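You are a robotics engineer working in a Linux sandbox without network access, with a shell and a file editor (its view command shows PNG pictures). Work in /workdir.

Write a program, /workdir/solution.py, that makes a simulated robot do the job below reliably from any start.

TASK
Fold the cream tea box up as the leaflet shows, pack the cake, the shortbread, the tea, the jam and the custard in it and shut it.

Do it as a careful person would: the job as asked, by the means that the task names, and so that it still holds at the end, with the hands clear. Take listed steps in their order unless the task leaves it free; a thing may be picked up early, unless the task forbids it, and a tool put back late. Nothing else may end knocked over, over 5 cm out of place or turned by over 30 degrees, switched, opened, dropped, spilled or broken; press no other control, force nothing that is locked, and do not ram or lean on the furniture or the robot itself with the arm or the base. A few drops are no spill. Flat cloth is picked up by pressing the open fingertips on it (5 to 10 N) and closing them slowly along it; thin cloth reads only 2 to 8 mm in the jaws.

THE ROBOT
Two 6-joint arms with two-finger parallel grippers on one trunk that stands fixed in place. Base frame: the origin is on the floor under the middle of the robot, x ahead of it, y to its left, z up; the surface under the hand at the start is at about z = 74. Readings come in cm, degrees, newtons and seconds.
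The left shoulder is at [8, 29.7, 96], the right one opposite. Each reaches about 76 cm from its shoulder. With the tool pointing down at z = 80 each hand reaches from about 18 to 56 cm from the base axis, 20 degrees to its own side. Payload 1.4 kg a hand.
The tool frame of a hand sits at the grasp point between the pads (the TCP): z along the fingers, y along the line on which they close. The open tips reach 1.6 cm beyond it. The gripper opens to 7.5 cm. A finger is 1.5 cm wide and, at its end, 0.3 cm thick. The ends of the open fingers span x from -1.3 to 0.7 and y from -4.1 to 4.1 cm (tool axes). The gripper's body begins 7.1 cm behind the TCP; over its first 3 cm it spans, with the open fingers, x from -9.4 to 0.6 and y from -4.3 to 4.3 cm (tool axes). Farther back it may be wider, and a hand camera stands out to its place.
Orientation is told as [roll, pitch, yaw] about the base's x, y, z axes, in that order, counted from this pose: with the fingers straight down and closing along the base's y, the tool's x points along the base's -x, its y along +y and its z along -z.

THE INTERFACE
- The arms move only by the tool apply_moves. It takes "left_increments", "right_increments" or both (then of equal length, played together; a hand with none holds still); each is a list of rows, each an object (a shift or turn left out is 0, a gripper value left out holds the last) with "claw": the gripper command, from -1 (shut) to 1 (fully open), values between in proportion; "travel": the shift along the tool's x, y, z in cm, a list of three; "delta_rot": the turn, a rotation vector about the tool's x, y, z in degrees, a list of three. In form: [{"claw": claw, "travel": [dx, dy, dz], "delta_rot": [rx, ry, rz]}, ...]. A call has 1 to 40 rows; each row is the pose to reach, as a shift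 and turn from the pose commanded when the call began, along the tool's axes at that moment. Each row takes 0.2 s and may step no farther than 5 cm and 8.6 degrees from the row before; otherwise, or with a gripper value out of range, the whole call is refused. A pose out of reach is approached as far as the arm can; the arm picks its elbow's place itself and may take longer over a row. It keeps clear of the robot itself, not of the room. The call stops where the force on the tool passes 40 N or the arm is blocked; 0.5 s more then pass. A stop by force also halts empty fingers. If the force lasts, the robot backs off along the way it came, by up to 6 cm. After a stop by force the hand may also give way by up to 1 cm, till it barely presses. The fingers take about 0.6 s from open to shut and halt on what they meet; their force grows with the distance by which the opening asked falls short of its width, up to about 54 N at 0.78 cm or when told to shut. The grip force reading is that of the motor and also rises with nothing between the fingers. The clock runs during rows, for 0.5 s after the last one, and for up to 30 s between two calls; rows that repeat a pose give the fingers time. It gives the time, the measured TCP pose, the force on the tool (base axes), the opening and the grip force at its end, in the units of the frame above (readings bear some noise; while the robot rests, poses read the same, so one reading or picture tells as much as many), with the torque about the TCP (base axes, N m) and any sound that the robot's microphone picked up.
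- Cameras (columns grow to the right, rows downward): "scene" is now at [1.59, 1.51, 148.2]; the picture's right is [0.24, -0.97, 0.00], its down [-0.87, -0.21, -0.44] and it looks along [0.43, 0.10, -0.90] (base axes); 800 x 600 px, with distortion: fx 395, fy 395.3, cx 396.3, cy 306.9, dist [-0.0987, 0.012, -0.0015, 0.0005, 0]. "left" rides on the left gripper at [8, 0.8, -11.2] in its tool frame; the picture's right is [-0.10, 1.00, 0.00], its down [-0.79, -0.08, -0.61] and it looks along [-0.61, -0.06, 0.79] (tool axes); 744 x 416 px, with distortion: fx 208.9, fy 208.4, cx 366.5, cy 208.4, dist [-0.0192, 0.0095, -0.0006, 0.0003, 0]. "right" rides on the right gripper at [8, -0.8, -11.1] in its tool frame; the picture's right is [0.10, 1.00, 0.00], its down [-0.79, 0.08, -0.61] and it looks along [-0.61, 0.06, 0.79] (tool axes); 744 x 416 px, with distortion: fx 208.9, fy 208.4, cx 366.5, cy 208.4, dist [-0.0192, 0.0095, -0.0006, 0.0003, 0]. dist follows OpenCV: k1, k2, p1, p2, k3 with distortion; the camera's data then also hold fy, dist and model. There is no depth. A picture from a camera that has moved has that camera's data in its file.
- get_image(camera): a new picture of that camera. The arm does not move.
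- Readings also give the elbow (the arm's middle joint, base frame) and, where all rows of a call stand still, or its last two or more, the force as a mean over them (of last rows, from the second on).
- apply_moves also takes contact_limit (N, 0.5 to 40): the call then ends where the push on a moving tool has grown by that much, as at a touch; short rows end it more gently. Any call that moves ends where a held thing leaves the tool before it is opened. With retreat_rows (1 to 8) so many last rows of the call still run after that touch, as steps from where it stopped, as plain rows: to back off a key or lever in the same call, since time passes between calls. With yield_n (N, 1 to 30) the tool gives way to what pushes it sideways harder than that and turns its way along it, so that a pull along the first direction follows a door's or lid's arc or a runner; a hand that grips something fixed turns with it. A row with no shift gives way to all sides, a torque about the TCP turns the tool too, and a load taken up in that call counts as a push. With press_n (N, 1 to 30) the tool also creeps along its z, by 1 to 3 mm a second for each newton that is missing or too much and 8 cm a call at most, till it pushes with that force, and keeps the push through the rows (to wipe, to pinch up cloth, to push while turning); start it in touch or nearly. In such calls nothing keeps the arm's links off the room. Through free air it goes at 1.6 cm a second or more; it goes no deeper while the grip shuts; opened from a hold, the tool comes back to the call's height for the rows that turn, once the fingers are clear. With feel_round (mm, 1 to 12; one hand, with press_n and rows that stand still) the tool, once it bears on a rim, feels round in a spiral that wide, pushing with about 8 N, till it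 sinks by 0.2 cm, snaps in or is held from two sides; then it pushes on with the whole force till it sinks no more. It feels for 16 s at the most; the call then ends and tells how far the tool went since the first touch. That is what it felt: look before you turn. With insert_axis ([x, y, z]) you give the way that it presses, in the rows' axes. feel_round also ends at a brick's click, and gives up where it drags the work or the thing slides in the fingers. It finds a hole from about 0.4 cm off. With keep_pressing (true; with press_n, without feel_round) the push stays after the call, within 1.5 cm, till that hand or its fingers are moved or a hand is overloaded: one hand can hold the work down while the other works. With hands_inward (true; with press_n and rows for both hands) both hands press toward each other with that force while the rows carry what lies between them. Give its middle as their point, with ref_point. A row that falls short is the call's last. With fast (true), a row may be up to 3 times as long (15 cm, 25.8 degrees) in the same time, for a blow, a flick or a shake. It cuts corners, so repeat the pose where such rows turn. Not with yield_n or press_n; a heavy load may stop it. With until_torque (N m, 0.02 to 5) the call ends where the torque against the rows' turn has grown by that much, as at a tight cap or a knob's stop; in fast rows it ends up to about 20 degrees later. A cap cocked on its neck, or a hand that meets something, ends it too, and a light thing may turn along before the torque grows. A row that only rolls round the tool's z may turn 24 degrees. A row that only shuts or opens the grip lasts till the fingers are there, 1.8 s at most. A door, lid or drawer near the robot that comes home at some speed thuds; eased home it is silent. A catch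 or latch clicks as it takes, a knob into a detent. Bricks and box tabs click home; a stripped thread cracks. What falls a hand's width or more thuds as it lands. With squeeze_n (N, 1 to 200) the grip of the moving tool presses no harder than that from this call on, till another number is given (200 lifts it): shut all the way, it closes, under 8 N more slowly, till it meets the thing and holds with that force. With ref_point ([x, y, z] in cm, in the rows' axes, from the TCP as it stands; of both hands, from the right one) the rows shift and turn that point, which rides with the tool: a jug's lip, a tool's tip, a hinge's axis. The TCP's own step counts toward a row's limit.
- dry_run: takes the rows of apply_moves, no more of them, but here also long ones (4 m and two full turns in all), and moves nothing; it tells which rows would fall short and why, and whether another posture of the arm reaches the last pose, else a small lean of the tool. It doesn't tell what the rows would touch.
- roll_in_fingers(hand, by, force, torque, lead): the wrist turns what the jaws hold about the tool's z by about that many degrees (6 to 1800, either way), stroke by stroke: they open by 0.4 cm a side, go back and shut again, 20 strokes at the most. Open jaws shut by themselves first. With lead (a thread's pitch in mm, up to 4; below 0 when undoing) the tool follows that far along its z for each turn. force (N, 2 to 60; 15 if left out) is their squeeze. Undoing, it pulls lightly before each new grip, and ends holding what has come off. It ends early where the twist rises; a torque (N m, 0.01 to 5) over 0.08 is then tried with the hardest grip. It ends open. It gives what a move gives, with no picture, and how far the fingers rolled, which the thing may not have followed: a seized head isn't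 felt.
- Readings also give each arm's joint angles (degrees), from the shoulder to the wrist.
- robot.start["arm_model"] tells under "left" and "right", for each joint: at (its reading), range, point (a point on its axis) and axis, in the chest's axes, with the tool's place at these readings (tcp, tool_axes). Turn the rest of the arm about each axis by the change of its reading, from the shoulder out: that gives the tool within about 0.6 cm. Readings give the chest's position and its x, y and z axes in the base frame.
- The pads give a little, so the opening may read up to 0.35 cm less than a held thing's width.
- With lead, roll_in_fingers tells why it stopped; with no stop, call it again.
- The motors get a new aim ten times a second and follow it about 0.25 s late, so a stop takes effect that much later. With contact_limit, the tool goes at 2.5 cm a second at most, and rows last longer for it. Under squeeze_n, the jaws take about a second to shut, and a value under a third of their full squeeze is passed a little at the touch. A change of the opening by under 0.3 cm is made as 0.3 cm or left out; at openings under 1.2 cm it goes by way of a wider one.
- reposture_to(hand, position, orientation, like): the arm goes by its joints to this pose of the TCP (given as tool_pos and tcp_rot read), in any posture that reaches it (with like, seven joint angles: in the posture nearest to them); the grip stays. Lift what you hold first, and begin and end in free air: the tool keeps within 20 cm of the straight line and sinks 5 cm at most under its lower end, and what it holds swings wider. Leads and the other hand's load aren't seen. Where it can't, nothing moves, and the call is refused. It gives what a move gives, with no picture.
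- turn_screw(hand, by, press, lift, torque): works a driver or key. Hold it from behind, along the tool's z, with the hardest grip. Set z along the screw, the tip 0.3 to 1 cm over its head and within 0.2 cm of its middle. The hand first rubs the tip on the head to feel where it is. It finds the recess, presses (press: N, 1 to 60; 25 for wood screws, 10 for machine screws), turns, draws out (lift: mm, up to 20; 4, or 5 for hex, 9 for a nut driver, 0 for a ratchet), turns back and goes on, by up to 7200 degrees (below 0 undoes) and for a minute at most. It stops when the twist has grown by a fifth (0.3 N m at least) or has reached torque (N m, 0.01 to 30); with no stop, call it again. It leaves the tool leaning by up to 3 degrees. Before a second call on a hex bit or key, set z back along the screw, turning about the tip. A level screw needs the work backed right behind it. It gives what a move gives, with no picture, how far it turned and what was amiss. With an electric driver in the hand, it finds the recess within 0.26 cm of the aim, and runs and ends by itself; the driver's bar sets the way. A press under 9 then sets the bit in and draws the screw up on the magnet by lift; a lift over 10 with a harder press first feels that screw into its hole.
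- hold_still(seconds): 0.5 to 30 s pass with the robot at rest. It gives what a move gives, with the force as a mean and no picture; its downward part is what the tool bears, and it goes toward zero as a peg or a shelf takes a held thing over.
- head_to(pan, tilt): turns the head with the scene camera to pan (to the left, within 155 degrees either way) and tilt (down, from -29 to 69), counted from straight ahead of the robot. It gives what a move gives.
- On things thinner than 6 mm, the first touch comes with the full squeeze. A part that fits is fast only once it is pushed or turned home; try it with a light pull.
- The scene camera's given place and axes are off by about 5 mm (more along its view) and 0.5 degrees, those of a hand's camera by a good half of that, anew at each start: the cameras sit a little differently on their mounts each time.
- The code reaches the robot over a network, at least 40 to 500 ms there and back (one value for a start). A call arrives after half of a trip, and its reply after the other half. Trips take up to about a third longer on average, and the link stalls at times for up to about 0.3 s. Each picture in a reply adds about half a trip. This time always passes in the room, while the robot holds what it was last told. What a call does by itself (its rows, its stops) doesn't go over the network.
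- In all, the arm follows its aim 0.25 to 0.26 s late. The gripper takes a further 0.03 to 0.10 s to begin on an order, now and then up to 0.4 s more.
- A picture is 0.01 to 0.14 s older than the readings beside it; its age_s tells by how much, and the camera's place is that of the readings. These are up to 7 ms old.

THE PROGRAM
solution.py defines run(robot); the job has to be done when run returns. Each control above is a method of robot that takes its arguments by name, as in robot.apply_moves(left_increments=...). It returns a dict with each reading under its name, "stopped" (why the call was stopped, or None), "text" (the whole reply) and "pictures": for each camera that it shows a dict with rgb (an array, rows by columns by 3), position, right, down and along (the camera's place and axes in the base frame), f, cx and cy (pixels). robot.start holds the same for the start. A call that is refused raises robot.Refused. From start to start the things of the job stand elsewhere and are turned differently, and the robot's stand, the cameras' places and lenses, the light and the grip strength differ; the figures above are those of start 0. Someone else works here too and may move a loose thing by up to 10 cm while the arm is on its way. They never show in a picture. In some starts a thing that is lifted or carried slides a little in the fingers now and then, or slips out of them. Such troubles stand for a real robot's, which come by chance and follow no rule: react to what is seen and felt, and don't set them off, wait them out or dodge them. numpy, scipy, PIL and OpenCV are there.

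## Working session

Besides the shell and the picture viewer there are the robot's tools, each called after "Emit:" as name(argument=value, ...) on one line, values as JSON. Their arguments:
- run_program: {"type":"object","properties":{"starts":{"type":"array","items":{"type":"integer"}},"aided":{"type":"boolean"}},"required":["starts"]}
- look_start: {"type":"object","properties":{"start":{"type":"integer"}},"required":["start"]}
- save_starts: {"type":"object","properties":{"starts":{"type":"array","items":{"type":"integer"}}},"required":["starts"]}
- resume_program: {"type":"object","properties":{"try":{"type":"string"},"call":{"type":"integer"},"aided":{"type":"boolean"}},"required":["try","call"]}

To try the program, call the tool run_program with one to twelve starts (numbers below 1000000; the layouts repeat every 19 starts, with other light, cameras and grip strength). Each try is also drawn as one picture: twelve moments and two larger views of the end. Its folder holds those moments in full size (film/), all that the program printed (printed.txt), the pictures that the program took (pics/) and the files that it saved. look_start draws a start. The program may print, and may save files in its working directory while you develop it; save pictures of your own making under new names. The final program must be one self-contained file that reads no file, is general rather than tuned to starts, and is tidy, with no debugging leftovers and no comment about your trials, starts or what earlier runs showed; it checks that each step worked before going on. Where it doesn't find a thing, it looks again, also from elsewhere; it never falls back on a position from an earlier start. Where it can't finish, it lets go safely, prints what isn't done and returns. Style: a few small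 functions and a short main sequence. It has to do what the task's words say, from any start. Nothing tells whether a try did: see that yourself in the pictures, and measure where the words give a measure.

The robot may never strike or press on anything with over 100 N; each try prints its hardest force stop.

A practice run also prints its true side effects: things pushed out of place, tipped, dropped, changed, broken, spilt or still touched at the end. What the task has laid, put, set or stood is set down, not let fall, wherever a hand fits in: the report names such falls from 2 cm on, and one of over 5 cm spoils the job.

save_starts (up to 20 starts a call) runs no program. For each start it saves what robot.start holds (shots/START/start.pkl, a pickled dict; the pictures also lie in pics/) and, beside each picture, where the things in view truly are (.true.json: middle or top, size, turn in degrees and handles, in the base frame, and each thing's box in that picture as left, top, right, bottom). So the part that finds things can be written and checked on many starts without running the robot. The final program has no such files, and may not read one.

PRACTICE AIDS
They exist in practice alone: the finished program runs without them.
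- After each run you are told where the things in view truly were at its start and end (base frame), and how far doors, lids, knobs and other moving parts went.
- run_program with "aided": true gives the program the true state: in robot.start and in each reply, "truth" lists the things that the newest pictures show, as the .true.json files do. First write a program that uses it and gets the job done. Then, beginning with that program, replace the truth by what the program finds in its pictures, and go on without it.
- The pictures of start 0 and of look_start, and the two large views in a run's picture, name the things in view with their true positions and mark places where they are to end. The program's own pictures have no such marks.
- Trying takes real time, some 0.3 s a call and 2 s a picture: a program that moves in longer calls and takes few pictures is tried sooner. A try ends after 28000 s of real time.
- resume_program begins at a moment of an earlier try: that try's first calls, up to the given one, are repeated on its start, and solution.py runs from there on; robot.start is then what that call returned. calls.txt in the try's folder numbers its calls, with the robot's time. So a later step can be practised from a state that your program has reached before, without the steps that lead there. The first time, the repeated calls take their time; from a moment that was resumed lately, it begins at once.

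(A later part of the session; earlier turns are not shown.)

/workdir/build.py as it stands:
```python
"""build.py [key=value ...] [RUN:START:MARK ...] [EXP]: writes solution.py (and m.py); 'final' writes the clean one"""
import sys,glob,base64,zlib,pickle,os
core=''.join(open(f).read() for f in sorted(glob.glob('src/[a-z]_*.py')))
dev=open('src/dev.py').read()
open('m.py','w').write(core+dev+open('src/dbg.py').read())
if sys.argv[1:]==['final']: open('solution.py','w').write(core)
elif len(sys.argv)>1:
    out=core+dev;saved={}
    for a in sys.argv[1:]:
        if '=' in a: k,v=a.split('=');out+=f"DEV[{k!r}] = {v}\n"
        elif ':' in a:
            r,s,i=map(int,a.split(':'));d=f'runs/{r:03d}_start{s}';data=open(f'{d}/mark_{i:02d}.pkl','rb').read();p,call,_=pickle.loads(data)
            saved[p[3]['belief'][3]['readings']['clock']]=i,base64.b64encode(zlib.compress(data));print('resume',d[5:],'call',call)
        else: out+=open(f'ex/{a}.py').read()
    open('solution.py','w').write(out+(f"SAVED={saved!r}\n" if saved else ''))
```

```bash
cd /workdir; cp final_v1.py solution.py; for s in 100 119 138 98; do echo == $s; grep -c "forced miss" runs/094_start$s/steps.log; grep -A30 "set the custard aside c" runs/094_start$s/moves.log | grep -E "close\+2|put\+12|pick\+8|put\+20" | cut -c1-170 | head -8; done
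```

```text
== 100
0
125 pick+8 l aim [-4.3 37.8 2.6] tips [-6.3 40.9 1.9] [-2.8 34.5 1.9] F [-6. -4. 2.] w 7.36 0.1 |
126 pick+8 l aim [-4.3 37.8 1.1] tips [-6. 41. 1.4] [-2.5 34.5 1.4] F [-7. -3. 2.] w 7.36 0.1 |
127 close+2 l aim [-4.3 37.8 1.1] tips [-5. 40. 1.7] [-2.9 36.1 1.7] F [-7. -4. 3.] w 4.45 4.2 |
128 put+12 l aim [-4.3 37.8 5.5] tips [-5.5 39.7 4.1] [-3.3 35.8 4.1] F [-1. -1. -2.] w 4.45 4.8 | cus [69.7 7.7 77.6] tilt1
134 put+20 l aim [-38.6 41.4 4.9] tips [-40.7 42.3 4.4] [-37.1 39.7 4.4] F [0. 0. 2.] w 4.45 4.6 | cus [49.7 35.1 78.1] tilt1
135 put+20 l aim [-38.6 41.4 3.5] tips [-40.5 42.4 3.1] [-36.9 39.8 3.1] F [-0. 0. 2.] w 4.45 4.2 | cus [49.9 35.1 76.8] tilt1
136 put+20 l aim [-38.6 41.4 2.4] tips [-40.4 42.9 2.5] [-36.8 40.3 2.5] F [0. 0. 2.] w 4.45 3.9 | cus [50.4 35.2 76.1] tilt1
137 put+20 l aim [-38.6 41.4 1.6] tips [-40.3 42.8 1.6] [-36.7 40.2 1.6] F [-0. -1. 3.] w 4.45 3.6 | cus [50.3 35.2 75.2] tilt1
== 119
0
139 pick+8 l aim [-4.1 37.6 2.6] tips [-5.5 41. 4.5] [-2. 34.4 4.5] F [-3. -2. 2.] w 7.5 0.0 |
140 pick+8 l aim [-4.1 37.6 1.1] tips [-6. 40.8 0.8] [-2.4 34.2 0.8] F [-11. -7. 2.] w 7.5 0.1 |
141 close+2 l aim [-4.1 37.6 1.1] tips [-4.8 39.7 1.4] [-2.7 35.8 1.4] F [-2. -2. 1.] w 4.38 7.7 |
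142 put+12 l aim [-5. 37.1 5.2] tips [-6.1 39.1 4.3] [-4. 35.2 4.2] F [8. 5. -2.] w 4.38 7.3 | cus [68.8 7.7 77.9] tilt1
145 put+20 l aim [-40.3 42.6 4.6] tips [-41.9 43.9 5.] [-38.3 41.5 5.] F [-2. -3. 1.] w 4.38 7.4 | cus [50. 37.1 78.7] tilt1
146 put+20 l aim [-40.3 42.6 3.2] tips [-42.1 43.8 3.1] [-38.5 41.4 3.1] F [-0. -0. 3.] w 4.38 7.3 | cus [49.9 37.3 77.] tilt1
147 put+20 l aim [-40.3 42.6 2.1] tips [-42.2 43.8 2.] [-38.5 41.3 2.] F [-0. -0. 2.] w 4.38 7.6 | cus [49.9 37.3 75.7] tilt1
148 put+20 l aim [-40.3 42.6 1.3] tips [-41.9 44.1 1.6] [-38.3 41.6 1.6] F [1. 0. 3.] w 4.38 7.6 | cus [50.3 37.2 75.3] tilt1
== 138
1
132 pick+8 l aim [-5.6 36.8 2.6] tips [-7. 40.2 3.7] [-3.5 33.6 3.7] F [1. 0. 3.] w 7.45 0.1 |
133 pick+8 l aim [-5.6 36.8 1.1] tips [-7.5 39.9 0.8] [-4. 33.4 0.8] F [-4. -3. 2.] w 7.45 0.0 |
134 close+2 l aim [-5.6 36.8 1.1] tips [-6.4 38.7 1.2] [-4.4 34.9 1.2] F [-3. -2. 3.] w 4.32 7.7 |
135 put+12 l aim [-5.6 36.8 5.] tips [-6.6 38.8 4.6] [-4.5 35. 4.6] F [6. 3. -2.] w 4.32 7.1 | cus [69.9 7.1 78.4] 
138 put+20 l aim [-34.1 34.5 4.4] tips [-35.3 36.2 4.9] [-32.4 33. 4.9] F [-3. -3. 2.] w 4.32 7.5 |
139 put+20 l aim [-34.1 34.5 3.] tips [-35.7 36.1 2.9] [-32.7 33. 2.8] F [0. 0. 2.] w 4.32 7.2 | cus [49.7 27. 76.8] tilt1
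140 put+20 l aim [-34.1 34.5 1.9] tips [-35.8 35.9 1.7] [-32.8 32.8 1.7] F [1. 1. 3.] w 4.32 7.2 | cus [49.6 27.1 75.6] tilt1
141 put+20 l aim [-34.1 34.5 1.1] tips [-35.5 36.3 1.3] [-32.5 33.2 1.3] F [-0. -3. 2.] w 4.32 7.0 | cus [50.1 26.9 75.2] 
== 98
0
126 pick+8 l aim [22.5 3.3 2.5] tips [25.6 5.4 2.2] [19.2 1.5 2.2] F [0. 1. 1.] w 7.49 0.1 |
127 pick+8 l aim [22.5 3.3 1.] tips [25.7 5.2 1.3] [19.3 1.3 1.3] F [0. 0. 2.] w 7.49 0.0 |
128 close+2 l aim [22.5 3.3 1.] tips [24.4 4.4 0.8] [20.6 2.1 0.8] F [-3. 5. 3.] w 4.38 7.4 |
129 put+12 l aim [22.5 3.3 4.6] tips [24.2 4.8 3.2] [20.4 2.5 3.2] F [1. 1. -3.] w 4.38 7.0 | cus [58. -11.2 77.4] tilt1
132 put+20 l aim [30.1 46. 4.] tips [30.7 47.9 4.3] [29.3 43.7 4.3] F [1. 1. 2.] w 4.38 7.2 | cus [50.7 30.5 79.] tilt1
133 put+20 l aim [30.1 46. 2.6] tips [30.4 48.1 2.2] [29. 43.9 2.2] F [-2. 0. 2.] w 4.38 6.7 | cus [50.3 30.5 76.8] tilt1
134 put+20 l aim [30.1 46. 1.5] tips [30.7 48.1 1.4] [29.3 43.9 1.4] F [-3. 1. 1.] w 4.38 7.2 | cus [50.7 30.5 76.1] tilt1
135 put+20 l aim [30.1 46. 0.7] tips [30.7 48. 0.6] [29.3 43.8 0.6] F [-4. 2. 2.] w 4.38 6.8 | cus [50.8 30.5 75.4] tilt1
```

```bash
cd /workdir; cp -r src src_old94; python3 build.py cheat=0; cat t35.py; cat t36.py; cat t39.py; cat p.sh
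```

```text
"""last true angles and places"""
import sys,glob,re
for d in sorted(sum([glob.glob(f'runs/{int(r):03d}_start*') for r in sys.argv[1:]],[])):
    T=open(d+'/moves.log').read(); o=[]
    body='\n'.join(l.split('|')[-1] for l in T.split('\n') if '|' in l)
    for k in ('LW','RW','flap','lid','back','LS','RS','LBE','RBE'):
        m=re.findall(r'\b'+k+r':(-?\d+)',body); o.append(f'{k}:{m[-1] if m else "-"}')
    for k in ('cak','sho','tea','jam','cus'):
        m=re.findall(k+r' \[([^\]]*)\] ?(tilt\d+)?',body); o.append(f'{k} {m[-1][0].split()[2]}{m[-1][1]}')
    print(d[5:],*o)
"""treats in the box frame before shutting"""
import sys,glob; from m import *
for d in sorted(sum([glob.glob(f'runs/{int(r):03d}_start*') for r in sys.argv[1:]],[])):
    fs=sorted(glob.glob(d+'/mark_40.pkl'))
    if not fs: continue
    rig,c,tr=thaw(open(fs[0],'rb').read()); TRUTH.clear(); TRUTH.update(tr); p=tpose(); o=[]
    for t in TREATS:
        x=TRUTH[t.name]; l=(np.array(x['centre'])-[*p[:2],74])@turn(Z_AXIS*p[2])
        o.append(f"{t.name[:3]} {l[0]-t.berth[0]:.1f},{l[1]-t.berth[1]:.1f},{l[2]-t.size[2]/2:.1f}"+(f" T{x['tilt']}" if x['tilt'] else ''))
    print(d[5:],*o)
print(TRUTH['cake'], TRUTH['cream tea box'])
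"""stepwise cake grips"""
import sys,glob,re
for d in sorted(sum([glob.glob(f'runs/{int(r):03d}_start*') for r in sys.argv[1:]],[])):
    L=open(d+'/moves.log').read().split('\n'); seq=[]
    for i,l in enumerate(L):
        if re.match(r'\d+ close\+',l): seq.append('/'.join(re.search(r' w (\S+) (\S+)',l).groups()))
        elif seq:
            if len(seq)>1:
                after=[('!' if '!!' in m else '/'.join(re.search(r' w (\S+) (\S+)',m).groups())) for m in L[i:i+5] if 'put+1' in m]
                tilt=re.findall(r'tilt\d+',' '.join(L[i:i+6]))
                print(d[10:],*seq[1:-1:2][-3:],'shut',seq[-1],'|',after[0],after[-1],*tilt)
            seq=[]
#!/bin/bash
# p.sh RUN_DIR from to [grep -v pattern]
awk -v a=$2 -v b=$3 '($1>=a && $1<=b) || (($1=="look"||$1=="!!") && $2>=a && $2<=b)' /workdir/runs/$1/moves.log | grep -v -E "${4:-hold\+|inspect\+}" | cut -c1-175
```

Emit:
run_program(starts=[200,201,202,203,204,205,206,207,208,209], aided=true)

```text
start 200: the program ran to its end; ended at 772 s after 418 calls; force stops 0; side effects: none; picture: runs/095_start200/film.png
truly, at the start (base frame, cm): cream tea box middle [44.5, -21.6, 74.1], turned -173.0 degrees; cake middle [53.9, 15.2, 75.2], turned -110.0 degrees; cream tea box inside top [44.5, -21.8, 74.3], turned -173.0 degrees; shortbread middle [62.6, 8.1, 75.0], turned 43.0 degrees; tea middle [48.0, 6.6, 74.9], turned 102.0 degrees; jam middle [37.3, 3.1, 75.0], turned 55.0 degrees; custard middle [38.2, 12.0, 75.2], turned 160.0 degrees; cream tea box right front ear middle [31.1, -12.4, 74.1], turned to -0.0 degrees (shut 90.0, open 0.0); cream tea box right side middle [32.3, -23.0, 74.1], turned to 0.0 degrees (shut 90.0, open 0.0); cream tea box front wall middle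 [43.3, -10.9, 74.1], turned to -0.0 degrees (shut 90.0, open 0.0); cream tea box wall top middle [42.9, -7.9, 74.1], turned to -0.0 degrees (shut 90.0, open 0.0); cream tea box inner wall middle [42.6, -5.0, 74.1], turned to -0.0 degrees (shut 90.0, open 0.0); cream tea box right back ear middle [33.6, -33.7, 74.1], turned to 0.0 degrees (shut 90.0, open 0.0); cream tea box back wall middle [45.8, -32.4, 74.1], turned to -0.0 degrees (shut 90.0, open 0.0); cream tea box left front ear middle [55.5, -9.5, 74.1], turned to -0.0 degrees (shut 90.0, open 0.0); cream tea box left side middle [56.8, -20.2, 74.1], turned to 0.0 degrees (shut 90.0, open 0.0)
truly, at the end (base frame, cm): cream tea box middle [39.8, -10.8, 74.2], turned -178.0 degrees; cake middle [51.2, 26.4, 75.2], turned 177.0 degrees; cream tea box inside top [39.8, -11.0, 74.3], turned -178.0 degrees; shortbread middle [44.9, 20.4, 75.0], turned -19.0 degrees; tea middle [34.9, 20.5, 74.9], turned 73.0 degrees; jam middle [41.6, 29.4, 75.0], turned 98.0 degrees; custard middle [29.3, 24.8, 75.2], turned -169.0 degrees; cream tea box back wall middle [40.2, -21.7, 74.2], turned to 0.0 degrees (shut 90.0, open 0.0); cream tea box lid middle [40.5, -31.9, 74.1], turned to 0.0 degrees (shut 90.0, open 0.0); cream tea box left back ear middle [47.2, -17.9, 77.1], turned to 99.9 degrees (shut 90.0, open 0.0); cream tea box right back ear middle [33.1, -18.4, 77.0], turned to 99.1 degrees (shut 90.0, open 0.0); cream tea box left lid wing middle [51.8, -31.9, 74.2], turned to 0.0 degrees (shut 90.0, open 0.0); cream tea box right lid wing middle [29.3, -32.6, 74.2], turned to 0.0 degrees (shut 90.0, open 0.0); cream tea box lid flap middle [40.8, -41.8, 74.2], turned to 0.0 degrees (shut 90.0, open 0.0); cream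 tea box left side middle [49.8, -10.5, 76.8], turned to 83.0 degrees (shut 90.0, open 0.0); cream tea box right side middle [29.9, -11.2, 76.8], turned to 85.0 degrees (shut 90.0, open 0.0)
truly, parts that move: cream tea box right front ear turns from 90 (shut) to 0 (open) degrees: -0 at the start, -30.1 to 0.4 on the way, -14.2 at the end; cream tea box right side turns from 90 (shut) to 0 (open) degrees: 0 at the start, 0 to 148.7 on the way, 85 at the end; cream tea box front wall turns from 90 (shut) to 0 (open) degrees: -0 at the start, -0.1 to 1 on the way, -0 at the end; cream tea box wall top turns from 90 (shut) to 0 (open) degrees: -0 at the start, -0 to 22.6 on the way, 5.2 at the end; cream tea box inner wall turns from 90 (shut) to 0 (open) degrees: -0 at the start, -0 to 17.7 on the way, 1.9 at the end; cream tea box right back ear turns from 90 (shut) to 0 (open) degrees: 0 at the start, -30.5 to 165.7 on the way, 99.1 at the end; cream tea box back wall turns from 90 (shut) to 0 (open) degrees: -0 at the start, -2.2 to -0 on the way, 0 at the end; cream tea box left front ear turns from 90 (shut) to 0 (open) degrees: -0 at the start, -32.5 to -0 on the way, -15.7 at the end
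Stopped while trying to set the cake aside: the cake is not where it was seen
Stopped while trying to set the cake aside: the left hand cannot reach [ 30. -41.  75.]
Stopped while trying to set the cake aside: the left hand cannot reach [ 30. -41.  75.]
Stopped while trying to set the cake aside: the left hand cannot reach [ 30. -41.  75.]
Stopped while trying to set the cake aside: the left hand cannot reach [ 30. -41.  75.]
Stopped while trying to set the cake aside: the left hand cannot reach [ 30. -41.  75.]
Gave up: could not set the cake aside. Not done: fold tray, crease lid, pack, shut

start 201: the program ran to its end; ended at 1526 s after 859 calls; force stops 0; side effects: none; picture: runs/095_start201/film.png
truly, at the start (base frame, cm): cream tea box middle [40.7, -27.3, 74.1], turned 164.0 degrees; cake middle [35.2, 6.7, 75.2], turned 151.0 degrees; cream tea box inside top [40.6, -27.4, 74.3], turned 164.0 degrees; shortbread middle [56.6, 3.1, 75.0], turned 117.0 degrees; tea middle [30.9, -2.9, 74.9], turned -91.0 degrees; jam middle [40.1, 17.2, 75.0], turned 150.0 degrees; custard middle [49.4, 2.5, 75.2], turned 7.0 degrees; cream tea box right front ear middle [31.8, -13.6, 74.1], turned to -0.0 degrees (shut 90.0, open 0.0); cream tea box right side middle [28.8, -23.9, 74.1], turned to 0.0 degrees (shut 90.0, open 0.0); cream tea box front wall middle [43.7, -16.9, 74.1], turned to -0.0 degrees (shut 90.0, open 0.0); cream tea box wall top middle [44.5, -14.0, 74.1], turned to -0.0 degrees (shut 90.0, open 0.0); cream tea box inner wall middle [45.3, -11.2, 74.1], turned to -0.0 degrees (shut 90.0, open 0.0); cream tea box right back ear middle [25.9, -34.2, 74.1], turned to 0.0 degrees (shut 90.0, open 0.0); cream tea box back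 wall middle [37.7, -37.7, 74.1], turned to -0.0 degrees (shut 90.0, open 0.0); cream tea box left front ear middle [55.5, -20.3, 74.1], turned to -0.0 degrees (shut 90.0, open 0.0); cream tea box left side middle [52.5, -30.7, 74.1], turned to 0.0 degrees (shut 90.0, open 0.0)
truly, at the end (base frame, cm): cream tea box inside top [36.3, 1.2, 74.3], turned 179.0 degrees; cream tea box wall top middle [36.4, 9.3, 79.5], turned to 90.1 degrees (shut 90.0, open 0.0); cream tea box front wall middle [36.4, 9.6, 76.8], turned to 89.5 degrees (shut 90.0, open 0.0); cream tea box inner wall middle [36.4, 8.9, 76.8], turned to 89.1 degrees (shut 90.0, open 0.0); cream tea box lid flap middle [36.4, 8.4, 76.7], turned to 85.4 degrees (shut 90.0, open 0.0)
truly, parts that move: cream tea box right front ear turns from 90 (shut) to 0 (open) degrees: -0 at the start, -36.5 to 152.2 on the way, 89.6 at the end; cream tea box right side turns from 90 (shut) to 0 (open) degrees: 0 at the start, 0 to 150.2 on the way, 90 at the end; cream tea box front wall turns from 90 (shut) to 0 (open) degrees: -0 at the start, -0.1 to 90.6 on the way, 89.5 at the end; cream tea box wall top turns from 90 (shut) to 0 (open) degrees: -0 at the start, -0 to 98.3 on the way, 90.1 at the end; cream tea box inner wall turns from 90 (shut) to 0 (open) degrees: -0 at the start, -1.5 to 106.8 on the way, 89.1 at the end; cream tea box right back ear turns from 90 (shut) to 0 (open) degrees: 0 at the start, -36.9 to 163.9 on the way, 89.5 at the end; cream tea box back wall turns from 90 (shut) to 0 (open) degrees: -0 at the start, -1.6 to 90.7 on the way, 87.8 at the end; cream tea box left front ear turns from 90 (shut) to 0 (open) degrees: -0 at the start, -16.5 to 162.4 on the way, 89.6 at the end
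The box is folded, packed and shut.

start 202: the program ran to its end; ended at 1490 s after 792 calls; force stops 0; side effects: none; picture: runs/095_start202/film.png
truly, at the start (base frame, cm): cream tea box middle [35.7, -11.5, 74.1], turned -174.0 degrees; cake middle [28.0, 19.8, 75.2], turned 87.0 degrees; cream tea box inside top [35.8, -11.6, 74.3], turned -174.0 degrees; shortbread middle [48.1, 17.0, 75.0], turned 75.0 degrees; tea middle [39.1, 18.6, 74.9], turned -14.0 degrees; jam middle [27.2, 11.1, 75.0], turned -2.0 degrees; custard middle [57.2, 1.7, 75.2], turned -178.0 degrees; cream tea box lid flap middle [38.9, -42.3, 74.1], turned to 0.0 degrees (shut 90.0, open 0.0); cream tea box lid middle [37.9, -32.5, 74.1], turned to 0.0 degrees (shut 90.0, open 0.0); cream tea box right lid wing middle [26.8, -34.0, 74.1], turned to 0.0 degrees (shut 90.0, open 0.0); cream tea box inner wall middle [34.0, 5.2, 74.1], turned to -0.0 degrees (shut 90.0, open 0.0); cream tea box wall top middle [34.3, 2.3, 74.1], turned to -0.0 degrees (shut 90.0, open 0.0); cream tea box left lid wing middle [49.1, -31.7, 74.1], turned to 0.0 degrees (shut 90.0, open 0.0); cream tea box front wall middle [34.6, -0.7, 74.1], turned to -0.0 degrees (shut 90.0, open 0.0); cream tea box left front ear middle [46.9, 0.5, 74.1], turned to -0.0 degrees (shut 90.0, open 0.0); cream tea box back wall middle [36.9, -22.2, 74.1], turned to -0.0 degrees (shut 90.0, open 0.0)
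truly, at the end (base frame, cm): cream tea box inside top [35.7, 0.8, 74.3], turned 176.0 degrees; cream tea box wall top middle [36.2, 8.8, 79.5], turned to 89.5 degrees (shut 90.0, open 0.0); cream tea box front wall middle [36.2, 9.2, 76.8], turned to 89.5 degrees (shut 90.0, open 0.0); cream tea box inner wall middle [36.1, 8.5, 76.8], turned to 89.7 degrees (shut 90.0, open 0.0); cream tea box lid flap middle [36.1, 8.0, 76.6], turned to 85.1 degrees (shut 90.0, open 0.0)
truly, parts that move: cream tea box lid flap turns from 90 (shut) to 0 (open) degrees: 0 at the start, 0 to 113.1 on the way, 85.1 at the end; cream tea box lid turns from 90 (shut) to 0 (open) degrees: 0 at the start, -0.8 to 94.7 on the way, 94.7 at the end; cream tea box right lid wing turns from 90 (shut) to 0 (open) degrees: 0 at the start, 0 to 155.9 on the way, 92.7 at the end; cream tea box inner wall turns from 90 (shut) to 0 (open) degrees: -0 at the start, -0 to 110.8 on the way, 89.7 at the end; cream tea box wall top turns from 90 (shut) to 0 (open) degrees: -0 at the start, -0 to 98.6 on the way, 89.5 at the end; cream tea box left lid wing turns from 90 (shut) to 0 (open) degrees: 0 at the start, 0 to 167.4 on the way, 99.6 at the end; cream tea box front wall turns from 90 (shut) to 0 (open) degrees: -0 at the start, -0.1 to 90.5 on the way, 89.5 at the end; cream tea box left front ear turns from 90 (shut) to 0 (open) degrees: -0 at the start, -76.7 to 158.2 on the way, 89.6 at the end
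Stopped while trying to set the jam aside: the jam is not where it was seen
The box is folded, packed and shut.

start 203: the program ran to its end; ended at 1432 s after 835 calls; force stops 0; side effects: none; picture: runs/095_start203/film.png
truly, at the start (base frame, cm): cream tea box middle [41.0, -4.9, 74.1], turned -149.0 degrees; cake middle [55.2, 13.0, 75.2], turned -178.0 degrees; cream tea box inside top [41.1, -5.0, 74.3], turned -149.0 degrees; shortbread middle [64.5, 20.8, 75.0], turned 15.0 degrees; tea middle [34.1, 24.0, 74.9], turned 130.0 degrees; jam middle [47.1, 27.6, 75.0], turned 160.0 degrees; custard middle [48.7, 35.7, 75.2], turned 73.0 degrees; cream tea box right front ear middle [24.9, -2.0, 74.1], turned to -0.0 degrees (shut 90.0, open 0.0); cream tea box right side middle [30.4, -11.2, 74.1], turned to 0.0 degrees (shut 90.0, open 0.0); cream tea box front wall middle [35.4, 4.4, 74.1], turned to -0.0 degrees (shut 90.0, open 0.0); cream tea box inner wall middle [32.3, 9.5, 74.1], turned to -0.0 degrees (shut 90.0, open 0.0); cream tea box wall top middle [33.8, 6.9, 74.1], turned to -0.0 degrees (shut 90.0, open 0.0); cream tea box right back ear middle [36.0, -20.4, 74.1], turned to 0.0 degrees (shut 90.0, open 0.0); cream tea box left front ear middle [45.9, 10.7, 74.1], turned to -0.0 degrees (shut 90.0, open 0.0); cream tea box back wall middle [46.6, -14.1, 74.1], turned to -0.0 degrees (shut 90.0, open 0.0); cream tea box left side middle [51.5, 1.5, 74.1], turned to 0.0 degrees (shut 90.0, open 0.0)
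truly, at the end (base frame, cm): cream tea box inside top [36.7, 1.5, 74.3], turned -180.0 degrees; cream tea box wall top middle [36.7, 9.5, 79.5], turned to 89.3 degrees (shut 90.0, open 0.0); cream tea box front wall middle [36.7, 9.9, 76.8], turned to 89.5 degrees (shut 90.0, open 0.0)
truly, parts that move: cream tea box right front ear turns from 90 (shut) to 0 (open) degrees: -0 at the start, -33 to 151.5 on the way, 89.6 at the end; cream tea box right side turns from 90 (shut) to 0 (open) degrees: 0 at the start, 0 to 149.3 on the way, 90 at the end; cream tea box front wall turns from 90 (shut) to 0 (open) degrees: -0 at the start, -0.1 to 90.6 on the way, 89.5 at the end; cream tea box inner wall turns from 90 (shut) to 0 (open) degrees: -0 at the start, -1.2 to 110.1 on the way, 89.9 at the end; cream tea box wall top turns from 90 (shut) to 0 (open) degrees: -0 at the start, -0 to 98.2 on the way, 89.3 at the end; cream tea box right back ear turns from 90 (shut) to 0 (open) degrees: 0 at the start, -33.4 to 162.2 on the way, 89.5 at the end; cream tea box left front ear turns from 90 (shut) to 0 (open) degrees: -0 at the start, -34.4 to 163.4 on the way, 89.6 at the end; cream tea box back wall turns from 90 (shut) to 0 (open) degrees: -0 at the start, -1.5 to 90.8 on the way, 87.8 at the end
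Stopped while trying to fold the right wing: stopped in row 12 (left hand): the arm was blocked (hand on something outside); the commanded pose is now the measured one
The box is folded, packed and shut.

start 204: the program ran to its end; ended at 1519 s after 833 calls; force stops 1, the hardest at 40 N; side effects: none; picture: runs/095_start204/film.png
truly, at the start (base frame, cm): cream tea box middle [31.5, -12.4, 74.1], turned 175.0 degrees; cake middle [48.8, 9.8, 75.2], turned -103.0 degrees; cream tea box inside top [31.5, -12.6, 74.3], turned 175.0 degrees; shortbread middle [46.7, 30.6, 75.0], turned -154.0 degrees; tea middle [25.9, 15.7, 74.9], turned 72.0 degrees; jam middle [35.7, 18.8, 75.0], turned 156.0 degrees; custard middle [32.5, 31.4, 75.2], turned 44.0 degrees; cream tea box front wall middle [32.5, -1.6, 74.1], turned to -0.0 degrees (shut 90.0, open 0.0); cream tea box wall top middle [32.7, 1.3, 74.1], turned to -0.0 degrees (shut 90.0, open 0.0); cream tea box right front ear middle [20.2, -0.7, 74.1], turned to -0.0 degrees (shut 90.0, open 0.0); cream tea box inner wall middle [33.0, 4.3, 74.1], turned to -0.0 degrees (shut 90.0, open 0.0); cream tea box right side middle [19.3, -11.4, 74.1], turned to 0.0 degrees (shut 90.0, open 0.0); cream tea box left front ear middle [44.7, -2.8, 74.1], turned to -0.0 degrees (shut 90.0, open 0.0); cream tea box left side middle [43.8, -13.5, 74.1], turned to 0.0 degrees (shut 90.0, open 0.0); cream tea box back wall middle [30.6, -23.2, 74.1], turned to -0.0 degrees (shut 90.0, open 0.0); cream tea box right back ear middle [18.4, -22.1, 74.1], turned to 0.0 degrees (shut 90.0, open 0.0)
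truly, at the end (base frame, cm): cream tea box inside top [36.9, 0.7, 74.3], turned 178.0 degrees; cream tea box wall top middle [37.2, 8.7, 79.5], turned to 88.3 degrees (shut 90.0, open 0.0); cream tea box front wall middle [37.2, 9.0, 76.8], turned to 89.5 degrees (shut 90.0, open 0.0)
truly, parts that move: cream tea box front wall turns from 90 (shut) to 0 (open) degrees: -0 at the start, -0.1 to 90.5 on the way, 89.5 at the end; cream tea box wall top turns from 90 (shut) to 0 (open) degrees: -0 at the start, -0 to 97.9 on the way, 88.3 at the end; cream tea box right front ear turns from 90 (shut) to 0 (open) degrees: -0 at the start, -28.6 to 153.2 on the way, 89.6 at the end; cream tea box inner wall turns from 90 (shut) to 0 (open) degrees: -0 at the start, -0 to 107.2 on the way, 90.9 at the end; cream tea box right side turns from 90 (shut) to 0 (open) degrees: 0 at the start, 0 to 148.4 on the way, 89.6 at the end; cream tea box left front ear turns from 90 (shut) to 0 (open) degrees: -0 at the start, -27.8 to 157.5 on the way, 89.6 at the end; cream tea box left side turns from 90 (shut) to 0 (open) degrees: 0 at the start, 0 to 148 on the way, 89.6 at the end; cream tea box back wall turns from 90 (shut) to 0 (open) degrees: -0 at the start, -1.4 to 90.7 on the way, 87.8 at the end
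Stopped while trying to fold the right side: stopped in row 2 (right hand): the force on the tool passed its limit at 40 N (the readings are from after the stop); the commanded pose is now the measured one
Stopped while trying to pack the shortbread: the shortbread is not where it was seen
The box is folded, packed and shut.

start 205: the program ran to its end; ended at 1395 s after 808 calls; force stops 0; side effects: none; picture: runs/095_start205/film.png
truly, at the start (base frame, cm): cream tea box middle [36.2, -4.6, 74.1], turned 163.0 degrees; cake middle [41.8, 20.7, 75.2], turned 94.0 degrees; cream tea box inside top [36.2, -4.7, 74.3], turned 163.0 degrees; shortbread middle [23.2, 19.6, 75.0], turned 3.0 degrees; tea middle [52.8, 18.1, 74.9], turned -52.0 degrees; jam middle [59.8, 24.1, 75.0], turned -89.0 degrees; custard middle [36.7, 29.9, 75.2], turned -42.0 degrees; cream tea box right side middle [24.4, -1.0, 74.1], turned to 0.0 degrees (shut 90.0, open 0.0); cream tea box right front ear middle [27.5, 9.3, 74.1], turned to -0.0 degrees (shut 90.0, open 0.0); cream tea box inner wall middle [41.0, 11.5, 74.1], turned to -0.0 degrees (shut 90.0, open 0.0); cream tea box right back ear middle [21.4, -11.3, 74.1], turned to 0.0 degrees (shut 90.0, open 0.0); cream tea box wall top middle [40.2, 8.7, 74.1], turned to -0.0 degrees (shut 90.0, open 0.0); cream tea box front wall middle [39.3, 5.8, 74.1], turned to -0.0 degrees (shut 90.0, open 0.0); cream tea box back wall middle [33.1, -14.9, 74.1], turned to -0.0 degrees (shut 90.0, open 0.0); cream tea box left side middle [48.0, -8.1, 74.1], turned to 0.0 degrees (shut 90.0, open 0.0); cream tea box right lid wing middle [19.3, -21.9, 74.1], turned to 0.0 degrees (shut 90.0, open 0.0)
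truly, at the end (base frame, cm): cream tea box inside top [35.9, 0.7, 74.3], turned 177.0 degrees; cream tea box wall top middle [36.3, 8.7, 79.5], turned to 88.7 degrees (shut 90.0, open 0.0); cream tea box front wall middle [36.3, 9.0, 76.8], turned to 89.5 degrees (shut 90.0, open 0.0); cream tea box inner wall middle [36.3, 8.3, 76.9], turned to 90.5 degrees (shut 90.0, open 0.0)
truly, parts that move: cream tea box right side turns from 90 (shut) to 0 (open) degrees: 0 at the start, 0 to 148.9 on the way, 89.9 at the end; cream tea box right front ear turns from 90 (shut) to 0 (open) degrees: -0 at the start, -31.1 to 151.2 on the way, 89.6 at the end; cream tea box inner wall turns from 90 (shut) to 0 (open) degrees: -0 at the start, -0 to 108.6 on the way, 90.5 at the end; cream tea box right back ear turns from 90 (shut) to 0 (open) degrees: 0 at the start, -31.5 to 164.5 on the way, 89.5 at the end; cream tea box wall top turns from 90 (shut) to 0 (open) degrees: -0 at the start, -0 to 98 on the way, 88.7 at the end; cream tea box front wall turns from 90 (shut) to 0 (open) degrees: -0 at the start, -0.1 to 90.5 on the way, 89.5 at the end; cream tea box back wall turns from 90 (shut) to 0 (open) degrees: -0 at the start, -1.5 to 90.7 on the way, 87.8 at the end; cream tea box left side turns from 90 (shut) to 0 (open) degrees: 0 at the start, 0 to 148.3 on the way, 90 at the end
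The box is folded, packed and shut.

start 206: the program ran to its end; ended at 1805 s after 847 calls; force stops 0; side effects: none; picture: runs/095_start206/film.png
truly, at the start (base frame, cm): cream tea box middle [28.1, -14.9, 74.1], turned 174.0 degrees; cake middle [54.6, 18.5, 75.2], turned 78.0 degrees; cream tea box inside top [28.1, -15.1, 74.3], turned 174.0 degrees; shortbread middle [38.5, 10.9, 75.0], turned -24.0 degrees; tea middle [22.0, 13.4, 74.9], turned -13.0 degrees; jam middle [34.5, 18.1, 75.0], turned -138.0 degrees; custard middle [32.5, 29.8, 75.2], turned 160.0 degrees; cream tea box front wall middle [29.3, -4.2, 74.1], turned to -0.0 degrees (shut 90.0, open 0.0); cream tea box wall top middle [29.6, -1.2, 74.1], turned to -0.0 degrees (shut 90.0, open 0.0); cream tea box inner wall middle [29.9, 1.7, 74.1], turned to -0.0 degrees (shut 90.0, open 0.0); cream tea box right front ear middle [17.1, -2.9, 74.1], turned to -0.0 degrees (shut 90.0, open 0.0); cream tea box right side middle [15.9, -13.6, 74.1], turned to -0.0 degrees (shut 90.0, open 0.0); cream tea box left front ear middle [41.5, -5.6, 74.1], turned to -0.0 degrees (shut 90.0, open 0.0); cream tea box left side middle [40.4, -16.3, 74.1], turned to 0.0 degrees (shut 90.0, open 0.0); cream tea box back wall middle [27.0, -25.7, 74.1], turned to -0.0 degrees (shut 90.0, open 0.0); cream tea box right back ear middle [14.7, -24.3, 74.1], turned to 0.0 degrees (shut 90.0, open 0.0)
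truly, at the end (base frame, cm): cream tea box inside top [37.0, 0.2, 74.3], turned 177.0 degrees; cream tea box wall top middle [37.4, 8.2, 79.5], turned to 89.0 degrees (shut 90.0, open 0.0); cream tea box front wall middle [37.4, 8.5, 76.8], turned to 89.5 degrees (shut 90.0, open 0.0); cream tea box inner wall middle [37.4, 7.8, 76.9], turned to 90.3 degrees (shut 90.0, open 0.0); cream tea box lid flap middle [37.4, 7.3, 76.6], turned to 85.1 degrees (shut 90.0, open 0.0)
truly, parts that move: cream tea box front wall turns from 90 (shut) to 0 (open) degrees: -0 at the start, -0.1 to 90.6 on the way, 89.5 at the end; cream tea box wall top turns from 90 (shut) to 0 (open) degrees: -0 at the start, -0 to 98.1 on the way, 89 at the end; cream tea box inner wall turns from 90 (shut) to 0 (open) degrees: -0 at the start, -0.1 to 108.6 on the way, 90.3 at the end; cream tea box right front ear turns from 90 (shut) to 0 (open) degrees: -0 at the start, -29 to 154 on the way, 89.6 at the end; cream tea box right side turns from 90 (shut) to 0 (open) degrees: -0 at the start, -0 to 148.4 on the way, 89.7 at the end; cream tea box left front ear turns from 90 (shut) to 0 (open) degrees: -0 at the start, -73.9 to 165.1 on the way, 89.6 at the end; cream tea box left side turns from 90 (shut) to 0 (open) degrees: 0 at the start, 0 to 161 on the way, 91.3 at the end; cream tea box back wall turns from 90 (shut) to 0 (open) degrees: -0 at the start, -1.5 to 90.7 on the way, 87.8 at the end
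The box is folded, packed and shut.

start 207: the program ran to its end; ended at 1629 s after 947 calls; force stops 0; side effects: none; picture: runs/095_start207/film.png
truly, at the start (base frame, cm): cream tea box middle [45.8, -20.6, 74.1], turned 158.0 degrees; cake middle [55.6, 10.3, 75.2], turned 27.0 degrees; cream tea box inside top [45.7, -20.7, 74.3], turned 158.0 degrees; shortbread middle [45.9, 26.9, 75.0], turned -150.0 degrees; tea middle [25.7, 1.8, 74.9], turned 9.0 degrees; jam middle [27.1, 13.5, 75.0], turned -6.0 degrees; custard middle [36.0, 16.0, 75.2], turned -116.0 degrees; cream tea box right side middle [34.4, -15.9, 74.1], turned to 0.0 degrees (shut 90.0, open 0.0); cream tea box right front ear middle [38.5, -5.9, 74.1], turned to -0.0 degrees (shut 90.0, open 0.0); cream tea box right back ear middle [30.3, -25.8, 74.1], turned to 0.0 degrees (shut 90.0, open 0.0); cream tea box inner wall middle [52.2, -5.1, 74.1], turned to -0.0 degrees (shut 90.0, open 0.0); cream tea box wall top middle [51.1, -7.8, 74.1], turned to -0.0 degrees (shut 90.0, open 0.0); cream tea box front wall middle [49.9, -10.5, 74.1], turned to -0.0 degrees (shut 90.0, open 0.0); cream tea box back wall middle [41.7, -30.6, 74.1], turned to -0.0 degrees (shut 90.0, open 0.0); cream tea box right lid wing middle [27.2, -36.1, 74.1], turned to 0.0 degrees (shut 90.0, open 0.0); cream tea box lid middle [37.7, -40.1, 74.1], turned to 0.0 degrees (shut 90.0, open 0.0)
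truly, at the end (base frame, cm): cream tea box inside top [35.4, 0.3, 74.3], turned 176.0 degrees; cream tea box wall top middle [36.0, 8.3, 79.5], turned to 89.8 degrees (shut 90.0, open 0.0); cream tea box front wall middle [36.0, 8.6, 76.8], turned to 89.5 degrees (shut 90.0, open 0.0); cream tea box inner wall middle [36.0, 7.9, 76.8], turned to 89.5 degrees (shut 90.0, open 0.0); cream tea box lid flap middle [36.0, 7.4, 76.6], turned to 85.2 degrees (shut 90.0, open 0.0)
truly, parts that move: cream tea box right side turns from 90 (shut) to 0 (open) degrees: 0 at the start, 0 to 151.8 on the way, 89.7 at the end; cream tea box right front ear turns from 90 (shut) to 0 (open) degrees: -0 at the start, -42.5 to 154.7 on the way, 89.6 at the end; cream tea box right back ear turns from 90 (shut) to 0 (open) degrees: 0 at the start, -42.9 to 166.3 on the way, 89.6 at the end; cream tea box inner wall turns from 90 (shut) to 0 (open) degrees: -0 at the start, -0 to 107.1 on the way, 89.5 at the end; cream tea box wall top turns from 90 (shut) to 0 (open) degrees: -0 at the start, -0 to 98.1 on the way, 89.8 at the end; cream tea box front wall turns from 90 (shut) to 0 (open) degrees: -0 at the start, -0.1 to 90.6 on the way, 89.5 at the end; cream tea box back wall turns from 90 (shut) to 0 (open) degrees: -0 at the start, -1.7 to 90.7 on the way, 87.8 at the end; cream tea box right lid wing turns from 90 (shut) to 0 (open) degrees: 0 at the start, 0 to 161.6 on the way, 96.3 at the end
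Stopped while trying to set the cake aside: the cake is not where it was seen
Stopped while trying to set the cake aside: the cake is not where it was seen
Stopped while trying to set the cake aside: a finger is held up beside the cake
Stopped while trying to set the cake aside: the cake is not where it was seen
Stopped while trying to pack the shortbread: the fingers are empty
The box is folded, packed and shut.

start 208: the program ran to its end; ended at 1544 s after 882 calls; force stops 0; side effects: none; picture: runs/095_start208/film.png
truly, at the start (base frame, cm): cream tea box middle [45.8, -19.4, 74.1], turned -174.0 degrees; cake middle [56.4, 14.0, 75.2], turned 160.0 degrees; cream tea box inside top [45.8, -19.5, 74.3], turned -174.0 degrees; shortbread middle [34.6, 22.5, 75.0], turned 28.0 degrees; tea middle [47.9, 10.2, 74.9], turned -163.0 degrees; jam middle [47.2, 28.4, 75.0], turned 112.0 degrees; custard middle [35.6, 12.3, 75.2], turned -70.0 degrees; cream tea box right front ear middle [32.5, -9.9, 74.1], turned to -0.0 degrees (shut 90.0, open 0.0); cream tea box inner wall middle [44.1, -2.7, 74.1], turned to -0.0 degrees (shut 90.0, open 0.0); cream tea box wall top middle [44.4, -5.6, 74.1], turned to -0.0 degrees (shut 90.0, open 0.0); cream tea box right side middle [33.6, -20.6, 74.1], turned to 0.0 degrees (shut 90.0, open 0.0); cream tea box front wall middle [44.7, -8.6, 74.1], turned to -0.0 degrees (shut 90.0, open 0.0); cream tea box right back ear middle [34.7, -31.3, 74.1], turned to 0.0 degrees (shut 90.0, open 0.0); cream tea box left front ear middle [56.9, -7.4, 74.1], turned to -0.0 degrees (shut 90.0, open 0.0); cream tea box back wall middle [46.9, -30.1, 74.1], turned to -0.0 degrees (shut 90.0, open 0.0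); cream tea box left side middle [58.1, -18.1, 74.1], turned to 0.0 degrees (shut 90.0, open 0.0)
truly, at the end (base frame, cm): cream tea box middle [36.0, 1.4, 74.1], turned 179.0 degrees; cream tea box wall top middle [36.1, 9.2, 79.5], turned to 90.3 degrees (shut 90.0, open 0.0); cream tea box front wall middle [36.1, 9.5, 76.8], turned to 89.5 degrees (shut 90.0, open 0.0)
truly, parts that move: cream tea box right front ear turns from 90 (shut) to 0 (open) degrees: -0 at the start, -28.1 to 152.7 on the way, 89.6 at the end; cream tea box inner wall turns from 90 (shut) to 0 (open) degrees: -0 at the start, -0 to 109.7 on the way, 88.9 at the end; cream tea box wall top turns from 90 (shut) to 0 (open) degrees: -0 at the start, -0 to 97.7 on the way, 90.3 at the end; cream tea box right side turns from 90 (shut) to 0 (open) degrees: 0 at the start, 0 to 148.2 on the way, 89.8 at the end; cream tea box front wall turns from 90 (shut) to 0 (open) degrees: -0 at the start, -0.1 to 90.5 on the way, 89.5 at the end; cream tea box right back ear turns from 90 (shut) to 0 (open) degrees: 0 at the start, -28.5 to 164.1 on the way, 89.5 at the end; cream tea box left front ear turns from 90 (shut) to 0 (open) degrees: -0 at the start, -27.8 to 157 on the way, 89.6 at the end; cream tea box back wall turns from 90 (shut) to 0 (open) degrees: -0 at the start, -1.4 to 90.7 on the way, 87.7 at the end
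Stopped while trying to set the custard aside: the custard is not where it was seen
The box is folded, packed and shut.

start 209: the program ran to its end; ended at 1660 s after 826 calls; force stops 0; side effects: none; picture: runs/095_start209/film.png
truly, at the start (base frame, cm): cream tea box middle [34.6, -9.9, 74.1], turned -153.0 degrees; cake middle [31.2, 29.9, 75.2], turned 89.0 degrees; cream tea box inside top [34.7, -10.1, 74.3], turned -153.0 degrees; shortbread middle [32.8, 17.8, 75.0], turned 20.0 degrees; tea middle [40.6, 28.5, 74.9], turned -159.0 degrees; jam middle [34.2, 39.2, 75.0], turned -42.0 degrees; custard middle [20.8, 15.1, 75.2], turned -172.0 degrees; cream tea box wall top middle [28.3, 2.4, 74.1], turned to -0.0 degrees (shut 90.0, open 0.0); cream tea box front wall middle [29.7, -0.3, 74.1], turned to -0.0 degrees (shut 90.0, open 0.0); cream tea box inner wall middle [27.0, 5.0, 74.1], turned to -0.0 degrees (shut 90.0, open 0.0); cream tea box right front ear middle [18.8, -6.0, 74.1], turned to -0.0 degrees (shut 90.0, open 0.0); cream tea box left front ear middle [40.7, 5.2, 74.1], turned to -0.0 degrees (shut 90.0, open 0.0); cream tea box right side middle [23.7, -15.5, 74.1], turned to 0.0 degrees (shut 90.0, open 0.0); cream tea box left side middle [45.6, -4.3, 74.1], turned to 0.0 degrees (shut 90.0, open 0.0); cream tea box back wall middle [39.6, -19.6, 74.1], turned to -0.0 degrees (shut 90.0, open 0.0); cream tea box right back ear middle [28.6, -25.1, 74.1], turned to 0.0 degrees (shut 90.0, open 0.0)
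truly, at the end (base frame, cm): cream tea box inside top [35.7, 0.1, 74.3], turned 178.0 degrees; cream tea box wall top middle [36.0, 8.1, 79.5], turned to 89.4 degrees (shut 90.0, open 0.0); cream tea box front wall middle [36.0, 8.4, 76.8], turned to 89.5 degrees (shut 90.0, open 0.0)
truly, parts that move: cream tea box wall top turns from 90 (shut) to 0 (open) degrees: -0 at the start, -0 to 98.2 on the way, 89.4 at the end; cream tea box front wall turns from 90 (shut) to 0 (open) degrees: -0 at the start, -0.1 to 90.5 on the way, 89.5 at the end; cream tea box inner wall turns from 90 (shut) to 0 (open) degrees: -0 at the start, -0 to 109.4 on the way, 89.8 at the end; cream tea box right front ear turns from 90 (shut) to 0 (open) degrees: -0 at the start, -29.7 to 152.4 on the way, 89.6 at the end; cream tea box left front ear turns from 90 (shut) to 0 (open) degrees: -0 at the start, -69.5 to 159.4 on the way, 89.6 at the end; cream tea box right side turns from 90 (shut) to 0 (open) degrees: 0 at the start, 0 to 148.6 on the way, 89.8 at the end; cream tea box left side turns from 90 (shut) to 0 (open) degrees: 0 at the start, 0 to 159.8 on the way, 91.3 at the end; cream tea box back wall turns from 90 (shut) to 0 (open) degrees: -0 at the start, -1.4 to 90.7 on the way, 87.8 at the end
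The box is folded, packed and shut.
```

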